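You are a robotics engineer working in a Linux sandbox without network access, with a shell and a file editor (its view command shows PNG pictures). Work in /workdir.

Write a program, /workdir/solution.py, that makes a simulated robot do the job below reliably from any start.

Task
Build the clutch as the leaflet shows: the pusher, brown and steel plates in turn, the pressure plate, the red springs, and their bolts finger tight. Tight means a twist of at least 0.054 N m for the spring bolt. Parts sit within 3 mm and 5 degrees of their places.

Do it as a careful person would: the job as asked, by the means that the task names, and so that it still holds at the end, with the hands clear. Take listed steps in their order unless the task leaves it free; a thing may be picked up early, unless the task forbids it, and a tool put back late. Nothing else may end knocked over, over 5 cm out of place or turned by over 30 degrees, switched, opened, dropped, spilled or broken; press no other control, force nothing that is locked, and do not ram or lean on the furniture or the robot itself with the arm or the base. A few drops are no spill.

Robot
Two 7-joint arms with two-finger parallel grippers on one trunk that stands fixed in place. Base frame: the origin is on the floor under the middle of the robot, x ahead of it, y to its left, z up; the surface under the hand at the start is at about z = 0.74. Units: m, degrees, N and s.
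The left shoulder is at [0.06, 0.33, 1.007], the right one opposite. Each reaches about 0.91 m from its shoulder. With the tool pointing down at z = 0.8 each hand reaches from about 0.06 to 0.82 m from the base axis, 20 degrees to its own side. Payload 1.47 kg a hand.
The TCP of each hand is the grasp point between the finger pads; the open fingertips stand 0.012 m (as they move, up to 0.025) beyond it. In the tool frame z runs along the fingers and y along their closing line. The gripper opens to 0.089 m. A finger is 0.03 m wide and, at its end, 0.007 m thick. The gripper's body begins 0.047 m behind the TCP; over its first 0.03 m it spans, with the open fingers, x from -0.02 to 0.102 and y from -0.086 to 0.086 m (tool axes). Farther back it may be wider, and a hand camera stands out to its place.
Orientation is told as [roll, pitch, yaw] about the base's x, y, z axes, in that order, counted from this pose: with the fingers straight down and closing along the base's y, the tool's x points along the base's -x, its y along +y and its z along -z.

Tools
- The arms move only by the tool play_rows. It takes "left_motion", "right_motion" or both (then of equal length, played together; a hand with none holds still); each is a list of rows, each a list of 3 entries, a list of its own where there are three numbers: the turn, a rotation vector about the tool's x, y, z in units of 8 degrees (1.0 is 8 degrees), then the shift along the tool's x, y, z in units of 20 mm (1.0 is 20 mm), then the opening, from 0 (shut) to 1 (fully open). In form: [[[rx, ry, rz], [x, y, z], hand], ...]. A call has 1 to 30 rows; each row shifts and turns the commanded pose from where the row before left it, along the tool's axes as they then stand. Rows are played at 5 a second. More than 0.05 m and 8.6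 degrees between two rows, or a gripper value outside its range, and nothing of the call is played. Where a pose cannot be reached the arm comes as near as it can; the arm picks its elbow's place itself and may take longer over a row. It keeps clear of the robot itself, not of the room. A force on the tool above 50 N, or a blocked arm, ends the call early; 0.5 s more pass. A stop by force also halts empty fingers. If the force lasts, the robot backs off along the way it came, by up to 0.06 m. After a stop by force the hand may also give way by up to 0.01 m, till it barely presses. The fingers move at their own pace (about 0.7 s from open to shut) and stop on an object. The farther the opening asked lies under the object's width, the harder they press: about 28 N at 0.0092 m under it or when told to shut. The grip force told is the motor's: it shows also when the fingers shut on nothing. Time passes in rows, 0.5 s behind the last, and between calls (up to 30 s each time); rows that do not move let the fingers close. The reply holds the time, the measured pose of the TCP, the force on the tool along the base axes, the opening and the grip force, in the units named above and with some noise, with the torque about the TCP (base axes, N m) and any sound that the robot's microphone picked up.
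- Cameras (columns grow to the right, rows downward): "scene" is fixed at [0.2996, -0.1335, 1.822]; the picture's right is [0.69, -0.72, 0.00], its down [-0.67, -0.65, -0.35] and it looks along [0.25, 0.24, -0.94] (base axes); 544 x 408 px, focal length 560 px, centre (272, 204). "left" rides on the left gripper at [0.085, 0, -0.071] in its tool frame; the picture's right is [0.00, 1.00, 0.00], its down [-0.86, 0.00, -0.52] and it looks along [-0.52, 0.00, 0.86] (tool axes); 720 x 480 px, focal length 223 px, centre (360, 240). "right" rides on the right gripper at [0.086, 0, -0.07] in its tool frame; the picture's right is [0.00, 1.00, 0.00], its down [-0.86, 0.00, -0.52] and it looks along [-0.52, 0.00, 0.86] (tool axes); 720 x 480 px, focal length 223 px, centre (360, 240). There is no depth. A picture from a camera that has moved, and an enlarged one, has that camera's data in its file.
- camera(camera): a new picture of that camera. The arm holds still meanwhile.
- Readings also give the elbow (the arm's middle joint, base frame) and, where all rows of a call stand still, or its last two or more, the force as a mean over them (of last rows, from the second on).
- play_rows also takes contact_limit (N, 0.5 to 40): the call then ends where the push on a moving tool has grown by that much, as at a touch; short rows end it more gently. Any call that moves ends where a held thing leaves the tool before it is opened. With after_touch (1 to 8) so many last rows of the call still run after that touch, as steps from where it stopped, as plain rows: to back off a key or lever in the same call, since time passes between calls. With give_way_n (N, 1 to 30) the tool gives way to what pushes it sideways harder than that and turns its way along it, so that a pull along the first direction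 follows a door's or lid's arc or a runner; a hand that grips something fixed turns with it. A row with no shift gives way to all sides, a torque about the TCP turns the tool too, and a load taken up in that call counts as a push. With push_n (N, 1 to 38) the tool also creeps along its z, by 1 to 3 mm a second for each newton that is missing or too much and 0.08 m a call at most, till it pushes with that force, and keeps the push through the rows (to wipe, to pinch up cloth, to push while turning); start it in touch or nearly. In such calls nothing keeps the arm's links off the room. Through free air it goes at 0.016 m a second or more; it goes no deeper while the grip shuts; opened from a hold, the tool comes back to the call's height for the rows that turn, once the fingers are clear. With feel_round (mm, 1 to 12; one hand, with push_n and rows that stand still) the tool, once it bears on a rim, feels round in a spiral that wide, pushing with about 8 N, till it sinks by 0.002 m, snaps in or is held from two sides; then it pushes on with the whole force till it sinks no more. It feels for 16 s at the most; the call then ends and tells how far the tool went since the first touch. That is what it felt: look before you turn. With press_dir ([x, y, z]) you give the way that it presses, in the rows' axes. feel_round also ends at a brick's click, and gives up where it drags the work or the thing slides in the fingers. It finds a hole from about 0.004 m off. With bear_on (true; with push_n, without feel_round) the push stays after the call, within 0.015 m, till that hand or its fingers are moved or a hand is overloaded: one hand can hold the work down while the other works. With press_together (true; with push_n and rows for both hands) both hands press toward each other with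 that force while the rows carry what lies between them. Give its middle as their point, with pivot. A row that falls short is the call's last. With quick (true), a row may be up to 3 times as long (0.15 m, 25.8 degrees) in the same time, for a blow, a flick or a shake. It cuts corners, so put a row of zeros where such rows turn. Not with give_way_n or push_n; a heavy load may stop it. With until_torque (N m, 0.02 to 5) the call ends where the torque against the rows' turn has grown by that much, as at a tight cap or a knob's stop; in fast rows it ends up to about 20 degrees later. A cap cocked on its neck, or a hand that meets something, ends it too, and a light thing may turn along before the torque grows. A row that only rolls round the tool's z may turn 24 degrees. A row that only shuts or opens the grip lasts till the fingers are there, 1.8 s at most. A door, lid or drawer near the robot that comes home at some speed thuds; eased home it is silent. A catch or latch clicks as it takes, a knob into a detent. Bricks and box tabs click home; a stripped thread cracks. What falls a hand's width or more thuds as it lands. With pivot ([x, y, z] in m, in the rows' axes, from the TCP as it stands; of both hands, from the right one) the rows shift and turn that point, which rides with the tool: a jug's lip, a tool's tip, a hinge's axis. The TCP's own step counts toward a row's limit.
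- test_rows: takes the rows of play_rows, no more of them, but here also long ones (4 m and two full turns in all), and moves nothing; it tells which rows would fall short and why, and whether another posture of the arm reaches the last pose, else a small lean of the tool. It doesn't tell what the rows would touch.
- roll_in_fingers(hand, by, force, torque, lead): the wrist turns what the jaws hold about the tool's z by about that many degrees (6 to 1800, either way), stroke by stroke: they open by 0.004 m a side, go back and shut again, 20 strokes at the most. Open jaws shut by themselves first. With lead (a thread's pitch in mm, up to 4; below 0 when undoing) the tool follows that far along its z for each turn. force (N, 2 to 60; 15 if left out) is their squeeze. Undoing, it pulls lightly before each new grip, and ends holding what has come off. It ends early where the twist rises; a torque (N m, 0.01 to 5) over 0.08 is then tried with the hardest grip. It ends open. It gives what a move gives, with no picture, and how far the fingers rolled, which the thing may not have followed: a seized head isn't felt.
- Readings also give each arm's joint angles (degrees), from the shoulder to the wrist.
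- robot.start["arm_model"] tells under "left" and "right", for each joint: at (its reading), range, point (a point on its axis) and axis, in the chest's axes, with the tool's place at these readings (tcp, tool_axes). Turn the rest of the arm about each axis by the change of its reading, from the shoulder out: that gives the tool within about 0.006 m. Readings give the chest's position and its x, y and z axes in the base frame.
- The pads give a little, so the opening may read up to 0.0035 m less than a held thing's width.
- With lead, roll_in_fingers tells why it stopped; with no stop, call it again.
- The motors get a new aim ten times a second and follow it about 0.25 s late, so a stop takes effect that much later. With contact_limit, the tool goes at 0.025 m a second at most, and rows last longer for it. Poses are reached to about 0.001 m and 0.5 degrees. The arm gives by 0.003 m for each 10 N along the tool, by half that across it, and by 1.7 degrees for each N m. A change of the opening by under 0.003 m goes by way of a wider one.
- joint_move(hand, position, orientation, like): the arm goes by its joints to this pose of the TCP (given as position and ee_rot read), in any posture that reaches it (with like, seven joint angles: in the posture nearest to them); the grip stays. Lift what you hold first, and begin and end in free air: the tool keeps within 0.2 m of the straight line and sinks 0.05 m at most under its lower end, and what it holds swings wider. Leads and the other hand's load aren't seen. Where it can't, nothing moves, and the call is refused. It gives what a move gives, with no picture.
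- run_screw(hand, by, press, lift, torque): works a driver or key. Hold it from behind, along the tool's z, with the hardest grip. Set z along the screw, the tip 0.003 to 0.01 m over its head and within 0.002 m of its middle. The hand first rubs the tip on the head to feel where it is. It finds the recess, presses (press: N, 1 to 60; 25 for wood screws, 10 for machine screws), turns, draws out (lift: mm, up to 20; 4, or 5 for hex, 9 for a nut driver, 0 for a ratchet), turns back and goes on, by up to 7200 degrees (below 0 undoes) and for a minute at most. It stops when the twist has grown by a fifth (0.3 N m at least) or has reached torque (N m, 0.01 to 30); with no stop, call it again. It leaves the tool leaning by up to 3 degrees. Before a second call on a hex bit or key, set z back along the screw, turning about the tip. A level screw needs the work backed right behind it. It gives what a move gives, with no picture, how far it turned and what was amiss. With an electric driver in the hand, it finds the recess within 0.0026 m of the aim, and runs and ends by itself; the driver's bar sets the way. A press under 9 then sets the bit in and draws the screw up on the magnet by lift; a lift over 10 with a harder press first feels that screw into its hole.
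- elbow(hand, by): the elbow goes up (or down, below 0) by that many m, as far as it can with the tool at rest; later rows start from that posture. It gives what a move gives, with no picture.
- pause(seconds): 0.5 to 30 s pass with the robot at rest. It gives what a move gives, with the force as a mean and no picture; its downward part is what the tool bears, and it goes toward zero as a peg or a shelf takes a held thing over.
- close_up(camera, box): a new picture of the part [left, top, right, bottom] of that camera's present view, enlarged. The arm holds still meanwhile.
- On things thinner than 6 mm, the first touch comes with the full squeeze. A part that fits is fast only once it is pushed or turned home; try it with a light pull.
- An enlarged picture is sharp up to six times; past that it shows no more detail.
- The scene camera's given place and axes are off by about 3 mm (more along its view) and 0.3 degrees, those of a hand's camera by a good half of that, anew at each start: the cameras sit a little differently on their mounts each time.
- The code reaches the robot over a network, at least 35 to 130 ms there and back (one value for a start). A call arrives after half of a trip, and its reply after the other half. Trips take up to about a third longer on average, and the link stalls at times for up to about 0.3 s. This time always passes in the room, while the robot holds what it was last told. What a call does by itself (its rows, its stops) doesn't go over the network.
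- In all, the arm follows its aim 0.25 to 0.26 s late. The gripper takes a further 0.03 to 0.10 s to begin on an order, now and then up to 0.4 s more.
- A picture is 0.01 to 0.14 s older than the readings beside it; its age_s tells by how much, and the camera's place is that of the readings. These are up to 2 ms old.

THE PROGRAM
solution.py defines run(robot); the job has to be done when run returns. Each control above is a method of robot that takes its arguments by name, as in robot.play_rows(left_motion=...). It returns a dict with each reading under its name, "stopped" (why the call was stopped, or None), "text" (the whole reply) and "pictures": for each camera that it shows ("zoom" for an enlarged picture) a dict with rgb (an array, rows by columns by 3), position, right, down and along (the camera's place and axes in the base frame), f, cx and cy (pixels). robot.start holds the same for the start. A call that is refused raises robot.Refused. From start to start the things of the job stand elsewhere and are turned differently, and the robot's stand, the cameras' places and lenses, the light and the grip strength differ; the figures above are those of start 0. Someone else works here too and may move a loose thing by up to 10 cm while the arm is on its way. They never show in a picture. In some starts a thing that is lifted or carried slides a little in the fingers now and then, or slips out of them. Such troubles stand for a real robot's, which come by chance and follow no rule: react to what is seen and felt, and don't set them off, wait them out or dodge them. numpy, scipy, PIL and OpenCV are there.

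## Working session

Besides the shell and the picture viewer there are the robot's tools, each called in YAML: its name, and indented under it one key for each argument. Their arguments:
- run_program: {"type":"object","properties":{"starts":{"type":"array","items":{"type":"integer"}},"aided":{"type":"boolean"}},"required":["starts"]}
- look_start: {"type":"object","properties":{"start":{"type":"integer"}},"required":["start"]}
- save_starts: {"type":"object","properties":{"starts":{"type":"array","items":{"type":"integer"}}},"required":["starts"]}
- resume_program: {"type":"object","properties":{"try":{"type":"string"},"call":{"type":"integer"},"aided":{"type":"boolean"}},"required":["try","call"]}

Start 0 reads:
t: 0.0
left_position: [0.4587, 0.2302, 1.0204]
left_ee_rot: [0.0, 0.0, 0.0]
left_wrist_force: [0.6, -0.6, -0.5]
left_torque: [0.0, 0.01, -0.04]
left_grip_width: 0.0889
left_grasp_force: 0.0
left_joint angles: [75.8, -23.2, -52.9, 121.0, -19.1, 74.4, -149.5]
left_elbow: [0.0793, 0.422, 1.2906]
right_position: [0.4342, -0.1597, 1.019]
right_ee_rot: [0.0, 0.0, 0.0]
right_wrist_force: [0.3, 0.2, -0.7]
right_torque: [0.0, -0.01, 0.01]
right_grip_width: 0.0889
right_grasp_force: 0.1
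right_joint angles: [83.0, -21.8, -50.7, 121.3, -17.4, 73.6, -140.6]
right_elbow: [0.09, -0.4124, 1.2931]
chest position: [0.0, -0.0, 1.0069]
chest axes: [[1.0, 0.0004, 0.0], [-0.0004, 1.0, 0.0], [0.0, 0.0, 1.0]]
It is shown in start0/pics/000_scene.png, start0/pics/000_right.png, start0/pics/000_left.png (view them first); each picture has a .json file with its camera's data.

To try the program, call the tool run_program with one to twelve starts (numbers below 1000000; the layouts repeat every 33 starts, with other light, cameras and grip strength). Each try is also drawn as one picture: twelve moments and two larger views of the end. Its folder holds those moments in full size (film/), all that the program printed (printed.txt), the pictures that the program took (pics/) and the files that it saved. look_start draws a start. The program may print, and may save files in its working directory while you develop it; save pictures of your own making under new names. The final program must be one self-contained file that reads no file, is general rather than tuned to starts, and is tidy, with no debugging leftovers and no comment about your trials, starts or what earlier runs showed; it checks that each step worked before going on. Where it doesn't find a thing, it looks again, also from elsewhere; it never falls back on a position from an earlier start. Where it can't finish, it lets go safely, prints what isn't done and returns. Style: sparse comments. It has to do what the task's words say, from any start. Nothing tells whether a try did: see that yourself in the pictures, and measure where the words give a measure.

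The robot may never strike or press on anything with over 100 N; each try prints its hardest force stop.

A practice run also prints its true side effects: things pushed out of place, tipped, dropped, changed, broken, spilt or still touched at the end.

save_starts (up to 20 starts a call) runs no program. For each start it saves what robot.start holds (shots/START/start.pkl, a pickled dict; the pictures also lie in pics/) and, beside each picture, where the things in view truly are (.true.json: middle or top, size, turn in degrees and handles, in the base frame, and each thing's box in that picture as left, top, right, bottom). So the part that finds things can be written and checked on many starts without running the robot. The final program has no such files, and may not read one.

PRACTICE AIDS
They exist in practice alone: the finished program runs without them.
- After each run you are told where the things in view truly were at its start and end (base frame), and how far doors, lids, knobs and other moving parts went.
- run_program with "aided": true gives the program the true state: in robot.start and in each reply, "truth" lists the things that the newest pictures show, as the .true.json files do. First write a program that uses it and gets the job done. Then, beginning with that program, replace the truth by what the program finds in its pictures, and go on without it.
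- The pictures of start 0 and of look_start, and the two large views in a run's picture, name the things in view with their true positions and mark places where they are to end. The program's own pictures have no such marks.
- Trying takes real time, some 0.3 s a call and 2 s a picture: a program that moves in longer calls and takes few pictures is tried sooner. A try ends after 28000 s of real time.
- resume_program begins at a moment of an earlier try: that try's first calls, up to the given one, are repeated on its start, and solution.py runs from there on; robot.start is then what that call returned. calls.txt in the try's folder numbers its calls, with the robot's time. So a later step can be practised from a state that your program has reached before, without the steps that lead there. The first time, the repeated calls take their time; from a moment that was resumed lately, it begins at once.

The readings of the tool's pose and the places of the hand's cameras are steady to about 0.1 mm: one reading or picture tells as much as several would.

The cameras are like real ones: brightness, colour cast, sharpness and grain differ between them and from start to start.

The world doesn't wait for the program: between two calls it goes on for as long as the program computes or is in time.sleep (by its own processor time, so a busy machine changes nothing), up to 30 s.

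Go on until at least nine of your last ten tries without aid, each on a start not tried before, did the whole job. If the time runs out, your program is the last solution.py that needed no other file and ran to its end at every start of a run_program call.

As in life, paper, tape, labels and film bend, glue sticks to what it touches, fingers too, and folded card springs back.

```bash
cd /workdir; ls -laR . | head -50; cat start0/pics/*.json; nproc; free -g; python3 -V
```

```text
.:
total 16
drwxr-xr-x  4 agent agent 4096 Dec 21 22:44 .
drwxr-xr-x 22 root  root  4096 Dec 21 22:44 ..
drwxr-xr-x  2 agent agent 4096 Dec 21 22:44 pics
drwxr-xr-x  3 agent agent 4096 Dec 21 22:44 start0

./pics:
total 8
drwxr-xr-x 2 agent agent 4096 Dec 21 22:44 .
drwxr-xr-x 4 agent agent 4096 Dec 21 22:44 ..

./start0:
total 12
drwxr-xr-x 3 agent agent 4096 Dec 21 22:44 .
drwxr-xr-x 4 agent agent 4096 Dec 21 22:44 ..
drwxr-xr-x 2 agent agent 4096 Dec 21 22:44 pics

./start0/pics:
total 1224
drwxr-xr-x 2 agent agent   4096 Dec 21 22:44 .
drwxr-xr-x 3 agent agent   4096 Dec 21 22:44 ..
-rw-r--r-- 1 agent agent    196 Jan  1  1970 000_left.json
-rw-r--r-- 1 agent agent 442201 Jan  1  1970 000_left.png
-rw-r--r-- 1 agent agent    197 Jan  1  1970 000_right.json
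-rw-r--r-- 1 agent agent 433401 Jan  1  1970 000_right.png
-rw-r--r-- 1 agent agent    196 Jan  1  1970 000_scene.json
-rw-r--r-- 1 agent agent 353838 Jan  1  1970 000_scene.png
{"position": [0.3726, 0.2306, 1.0902], "right": [-0.0003, 1.0, 0.0012], "down": [0.8559, -0.0003, 0.5173], "along": [0.5173, 0.0012, -0.8559], "f": 223.1, "cx": 360.0, "cy": 240.0, "age_s": 0.032}{"position": [0.3482, -0.1602, 1.0891], "right": [-0.0001, 1.0, 0.0008], "down": [0.8558, -0.0003, 0.5172], "along": [0.5172, 0.0007, -0.8558], "f": 223.1, "cx": 360.0, "cy": 240.0, "age_s": 0.027}{"position": [0.2996, -0.1335, 1.822], "right": [0.6939, -0.72, 0.0], "down": [-0.6746, -0.6502, -0.3495], "along": [0.2517, 0.2426, -0.9369], "f": 560.5, "cx": 272.0, "cy": 204.0, "age_s": 0.023}2
               total        used        free      shared  buff/cache   available
Mem:               3           0           3           0           0           3
Swap:              0           0           0
Python 3.13.15
```

View /workdir/start0/pics/000_scene.png

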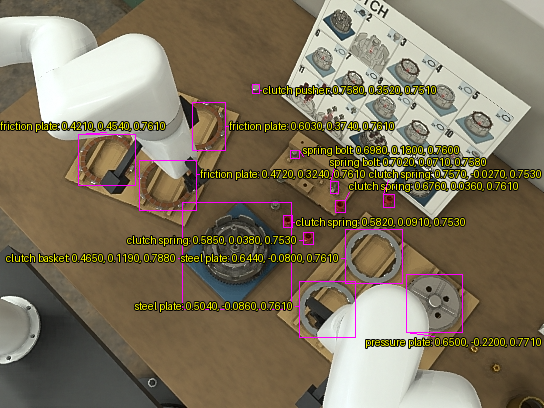

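View /workdir/start0/pics/000_right.png

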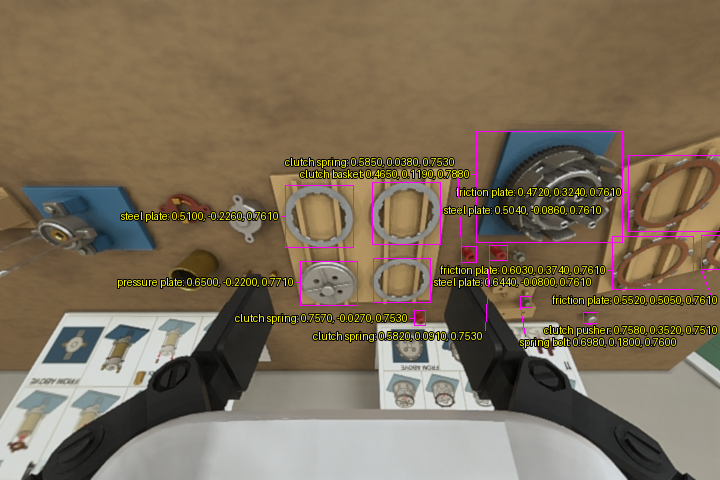

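View /workdir/start0/pics/000_left.png

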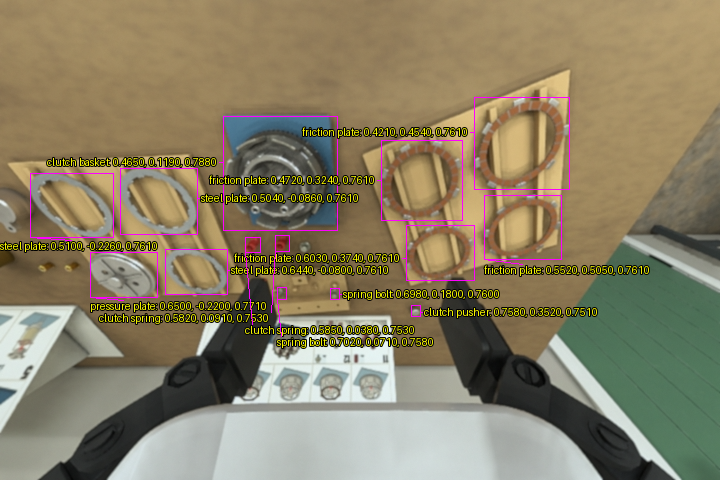

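save_starts:
  starts: [0,1,2,3,4,5,6,7,8,9,10,11,12,13,14,15,16,17,18,19]

```text
shots/0: start.pkl, pics/000_scene.true.json, pics/000_right.true.json, pics/000_left.true.json
shots/1: start.pkl, pics/000_scene.true.json, pics/000_right.true.json, pics/000_left.true.json
shots/2: start.pkl, pics/000_scene.true.json, pics/000_right.true.json, pics/000_left.true.json
shots/3: start.pkl, pics/000_scene.true.json, pics/000_right.true.json, pics/000_left.true.json
shots/4: start.pkl, pics/000_scene.true.json, pics/000_right.true.json, pics/000_left.true.json
shots/5: start.pkl, pics/000_scene.true.json, pics/000_right.true.json, pics/000_left.true.json
shots/6: start.pkl, pics/000_scene.true.json, pics/000_right.true.json, pics/000_left.true.json
shots/7: start.pkl, pics/000_scene.true.json, pics/000_right.true.json, pics/000_left.true.json
shots/8: start.pkl, pics/000_scene.true.json, pics/000_right.true.json, pics/000_left.true.json
shots/9: start.pkl, pics/000_scene.true.json, pics/000_right.true.json, pics/000_left.true.json
shots/10: start.pkl, pics/000_scene.true.json, pics/000_right.true.json, pics/000_left.true.json
shots/11: start.pkl, pics/000_scene.true.json, pics/000_right.true.json, pics/000_left.true.json
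shots/12: start.pkl, pics/000_scene.true.json, pics/000_right.true.json, pics/000_left.true.json
shots/13: start.pkl, pics/000_scene.true.json, pics/000_right.true.json, pics/000_left.true.json
shots/14: start.pkl, pics/000_scene.true.json, pics/000_right.true.json, pics/000_left.true.json
shots/15: start.pkl, pics/000_scene.true.json, pics/000_right.true.json, pics/000_left.true.json
shots/16: start.pkl, pics/000_scene.true.json, pics/000_right.true.json, pics/000_left.true.json
shots/17: start.pkl, pics/000_scene.true.json, pics/000_right.true.json, pics/000_left.true.json
shots/18: start.pkl, pics/000_scene.true.json, pics/000_right.true.json, pics/000_left.true.json
shots/19: start.pkl, pics/000_scene.true.json, pics/000_right.true.json, pics/000_left.true.json
```

```bash
cd /workdir; ls -R shots | head -40; cat shots/0/pics/*scene*.true.json; python3 -c "
import pickle
d=pickle.load(open('shots/0/start.pkl','rb'))
for k,v in d.items():
    if k!='pictures': print(k, v)
"; pip list 2>/dev/null; which gcc g++ cc
```

```text
shots:
0
1
10
11
12
13
14
15
16
17
18
19
2
3
4
5
6
7
8
9

shots/0:
pics
start.pkl

shots/0/pics:
000_left.json
000_left.png
000_left.true.json
000_right.json
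000_right.png
000_right.true.json
000_scene.json
000_scene.png
000_scene.true.json

shots/1:
pics
start.pkl
{"time_s": 0.0, "things": [{"name": "clutch basket", "centre": [0.465, 0.119, 0.788], "size": [0.164, 0.144, 0.096], "yaw": 180.0, "tilt": 0, "foot_top_z": [0.74, 0.836], "box": [182, 202, 291, 309]}, {"name": "friction plate", "centre": [0.421, 0.454, 0.761], "size": [0.121, 0.121, 0.003], "yaw": -69.0, "tilt": 0, "foot_top_z": [0.76, 0.763], "box": [78, 134, 135, 185]}, {"name": "friction plate", "centre": [0.472, 0.324, 0.761], "size": [0.121, 0.121, 0.003], "yaw": -60.0, "tilt": 0, "foot_top_z": [0.76, 0.763], "box": [139, 160, 196, 210]}, {"name": "friction plate", "centre": [0.552, 0.505, 0.761], "size": [0.121, 0.121, 0.003], "yaw": -83.0, "tilt": 0, "foot_top_z": [0.76, 0.763]}, {"name": "friction plate", "centre": [0.603, 0.374, 0.761], "size": [0.121, 0.121, 0.003], "yaw": -64.0, "tilt": 0, "foot_top_z": [0.76, 0.763], "box": [192, 102, 225, 150]}, {"name": "steel plate", "centre": [0.504, -0.086, 0.761], "size": [0.109, 0.109, 0.002], "yaw": -81.0, "tilt": 0, "foot_top_z": [0.76, 0.762], "box": [299, 281, 355, 337]}, {"name": "steel plate", "centre": [0.51, -0.226, 0.761], "size": [0.109, 0.109, 0.002], "yaw": -92.0, "tilt": 0, "foot_top_z": [0.76, 0.762]}, {"name": "steel plate", "centre": [0.644, -0.08, 0.761], "size": [0.109, 0.109, 0.002], "yaw": -76.0, "tilt": 0, "foot_top_z": [0.76, 0.762], "box": [345, 229, 402, 283]}, {"name": "pressure plate", "centre": [0.65, -0.22, 0.771], "size": [0.109, 0.109, 0.023], "yaw": -78.0, "tilt": 0, "foot_top_z": [0.76, 0.783], "box": [406, 274, 462, 332]}, {"name": "clutch pusher", "centre": [0.758, 0.352, 0.751], "size": [0.017, 0.017, 0.021], "yaw": -86.0, "tilt": 0, "foot_top_z": [0.74, 0.761], "box": [252, 84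, 259, 93]}, {"name": "clutch spring", "centre": [0.582, 0.091, 0.753], "size": [0.017, 0.017, 0.026], "yaw": 64.0, "tilt": 0, "foot_top_z": [0.74, 0.766], "box": [283, 215, 292, 227]}, {"name": "clutch spring", "centre": [0.676, 0.036, 0.761], "size": [0.017, 0.017, 0.026], "yaw": 126.0, "tilt": 0, "foot_top_z": [0.748, 0.774], "box": [335, 200, 345, 212]}, {"name": "clutch spring", "centre": [0.757, -0.027, 0.753], "size": [0.017, 0.017, 0.026], "yaw": 117.0, "tilt": 0, "foot_top_z": [0.74, 0.766], "box": [383, 194, 394, 207]}, {"name": "clutch spring", "centre": [0.585, 0.038, 0.753], "size": [0.017, 0.017, 0.026], "yaw": 5.0, "tilt": 0, "foot_top_z": [0.74, 0.766], "box": [303, 232, 313, 244]}, {"name": "spring bolt", "centre": [0.702, 0.071, 0.758], "size": [0.019, 0.019, 0.024], "yaw": -115.0, "tilt": 119, "foot_top_z": [0.741, 0.775], "box": [330, 181, 338, 193]}, {"name": "spring bolt", "centre": [0.698, 0.18, 0.76], "size": [0.019, 0.019, 0.024], "yaw": -160.0, "tilt": 0, "foot_top_z": [0.748, 0.772], "box": [290, 150, 299, 158]}]}stopped None
text t: 0.0
left_position: [0.4587, 0.2302, 1.0204]
left_ee_rot: [0.0, 0.0, 0.0]
left_wrist_force: [0.6, -0.6, -0.5]
left_torque: [0.0, 0.01, -0.04]
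left_grip_width: 0.0889
left_grasp_force: 0.0
left_joint angles: [75.8, -23.2, -52.9, 121.0, -19.1, 74.4, -149.5]
left_elbow: [0.0793, 0.422, 1.2906]
right_position: [0.4342, -0.1597, 1.019]
right_ee_rot: [0.0, 0.0, 0.0]
right_wrist_force: [0.3, 0.2, -0.7]
right_torque: [0.0, -0.01, 0.01]
right_grip_width: 0.0889
right_grasp_force: 0.1
right_joint angles: [83.0, -21.8, -50.7, 121.3, -17.4, 73.6, -140.6]
right_elbow: [0.09, -0.4124, 1.2931]
chest position: [0.0, -0.0, 1.0069]
chest axes: [[1.0, 0.0004, 0.0], [-0.0004, 1.0, 0.0], [0.0, 0.0, 1.0]]
t 0.0
left_position [0.4587, 0.2302, 1.0204]
left_ee_rot [0.0, 0.0, 0.0]
left_wrist_force [0.6, -0.6, -0.5]
left_torque [0.0, 0.01, -0.04]
left_grip_width 0.0889
left_grasp_force 0.0
left_joint angles [75.8, -23.2, -52.9, 121.0, -19.1, 74.4, -149.5]
left_elbow [0.0793, 0.422, 1.2906]
right_position [0.4342, -0.1597, 1.019]
right_ee_rot [0.0, 0.0, 0.0]
right_wrist_force [0.3, 0.2, -0.7]
right_torque [0.0, -0.01, 0.01]
right_grip_width 0.0889
right_grasp_force 0.1
right_joint angles [83.0, -21.8, -50.7, 121.3, -17.4, 73.6, -140.6]
right_elbow [0.09, -0.4124, 1.2931]
chest position [0.0, -0.0, 1.0069]
chest axes [[1.0, 0.0004, 0.0], [-0.0004, 1.0, 0.0], [0.0, 0.0, 1.0]]
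arm_model {'left': {'at': [75.75, -23.24, -52.91, 120.98, -19.08, 74.4, -149.46], 'range': [[-175.0, 175.0], [-116.0, 118.0], [-175.0, 175.0], [-3.0, 181.0], [-175.0, 175.0], [-95.0, 178.0], [-175.0, 175.0]], 'point': [[0.06, 0.33, 0.0], [0.06, 0.33, 0.0], [0.0315, 0.4421, 0.2692], [0.0793, 0.4242, 0.2817], [0.3933, 0.2685, 0.2602], [0.3933, 0.2685, 0.2602], [0.4588, 0.23, 0.1632]], 'axis': [[0.0, 0.0, -1.0], [0.9692, 0.2461, 0.0], [0.0971, -0.3825, -0.9188], [0.4041, 0.8588, -0.3148], [-0.8298, 0.489, 0.2689], [0.5077, 0.8615, 0.0001], [-0.0001, -0.0001, 1.0]], 'slides': [False, False, False, False, False, False, False], 'tcp': [0.4588, 0.23, 0.0134], 'tool_axes': [[-1.0, -0.0004, -0.0001], [-0.0004, 1.0, 0.0001], [0.0001, 0.0001, -1.0]]}, 'right': {'at': [83.0, -21.79, -50.72, 121.3, -17.43, 73.63, -140.6], 'range': [[-175.0, 175.0], [-116.0, 118.0], [-175.0, 175.0], [-3.0, 181.0], [-175.0, 175.0], [-95.0, 178.0], [-175.0, 175.0]], 'point': [[0.06, -0.33, 0.0], [0.06, -0.33, 0.0], [0.0468, -0.4379, 0.2721], [0.0909, -0.4123, 0.2844], [0.3755, -0.2082, 0.2589], [0.3755, -0.2082, 0.2589], [0.4342, -0.16, 0.1619]], 'axis': [[0.0, 0.0, 1.0], [-0.9926, 0.1218, 0.0], [-0.0452, -0.3684, 0.9286], [-0.5408, 0.7906, 0.2873], [0.7411, 0.6094, -0.2817], [-0.6351, 0.7724, -0.0001], [0.0001, 0.0, -1.0]], 'slides': [False, False, False, False, False, False, False], 'tcp': [0.4343, -0.16, 0.0121], 'tool_axes': [[-1.0, -0.0004, -0.0001], [-0.0004, 1.0, 0.0], [0.0001, 0.0, -1.0]]}}which: no gcc in (/usr/local/sbin:/usr/local/bin:/usr/sbin:/usr/bin:/sbin:/bin)
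which: no g++ in (/usr/local/sbin:/usr/local/bin:/usr/sbin:/usr/bin:/sbin:/bin)
which: no cc in (/usr/local/sbin:/usr/local/bin:/usr/sbin:/usr/bin:/sbin:/bin)
```

save_starts:
  starts: [20,21,22,23,24,25,26,27,28,29,30,31,32]

```text
shots/20: start.pkl, pics/000_scene.true.json, pics/000_right.true.json, pics/000_left.true.json
shots/21: start.pkl, pics/000_scene.true.json, pics/000_right.true.json, pics/000_left.true.json
shots/22: start.pkl, pics/000_scene.true.json, pics/000_right.true.json, pics/000_left.true.json
shots/23: start.pkl, pics/000_scene.true.json, pics/000_right.true.json, pics/000_left.true.json
shots/24: start.pkl, pics/000_scene.true.json, pics/000_right.true.json, pics/000_left.true.json
shots/25: start.pkl, pics/000_scene.true.json, pics/000_right.true.json, pics/000_left.true.json
shots/26: start.pkl, pics/000_scene.true.json, pics/000_right.true.json, pics/000_left.true.json
shots/27: start.pkl, pics/000_scene.true.json, pics/000_right.true.json, pics/000_left.true.json
shots/28: start.pkl, pics/000_scene.true.json, pics/000_right.true.json, pics/000_left.true.json
shots/29: start.pkl, pics/000_scene.true.json, pics/000_right.true.json, pics/000_left.true.json
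shots/30: start.pkl, pics/000_scene.true.json, pics/000_right.true.json, pics/000_left.true.json
shots/31: start.pkl, pics/000_scene.true.json, pics/000_right.true.json, pics/000_left.true.json
shots/32: start.pkl, pics/000_scene.true.json, pics/000_right.true.json, pics/000_left.true.json
```

```bash
cd /workdir; python3 -c "
import numpy, scipy, cv2, PIL
print(numpy.__version__, scipy.__version__, cv2.__version__, PIL.__version__)
try:
    import matplotlib; print('mpl')
except Exception as e: print(e)
"
mkdir -p v; python3 - <<'E'
import cv2, numpy as np
ims=[cv2.imread(f'shots/{i}/pics/000_scene.png') for i in range(12)]
cv2.imwrite('v/m.png', np.vstack([np.hstack(ims[r*3:r*3+3]) for r in range(4)]))
E
```

```text
2.3.5 1.16.1 4.12.0 12.3.0
No module named 'matplotlib'
```

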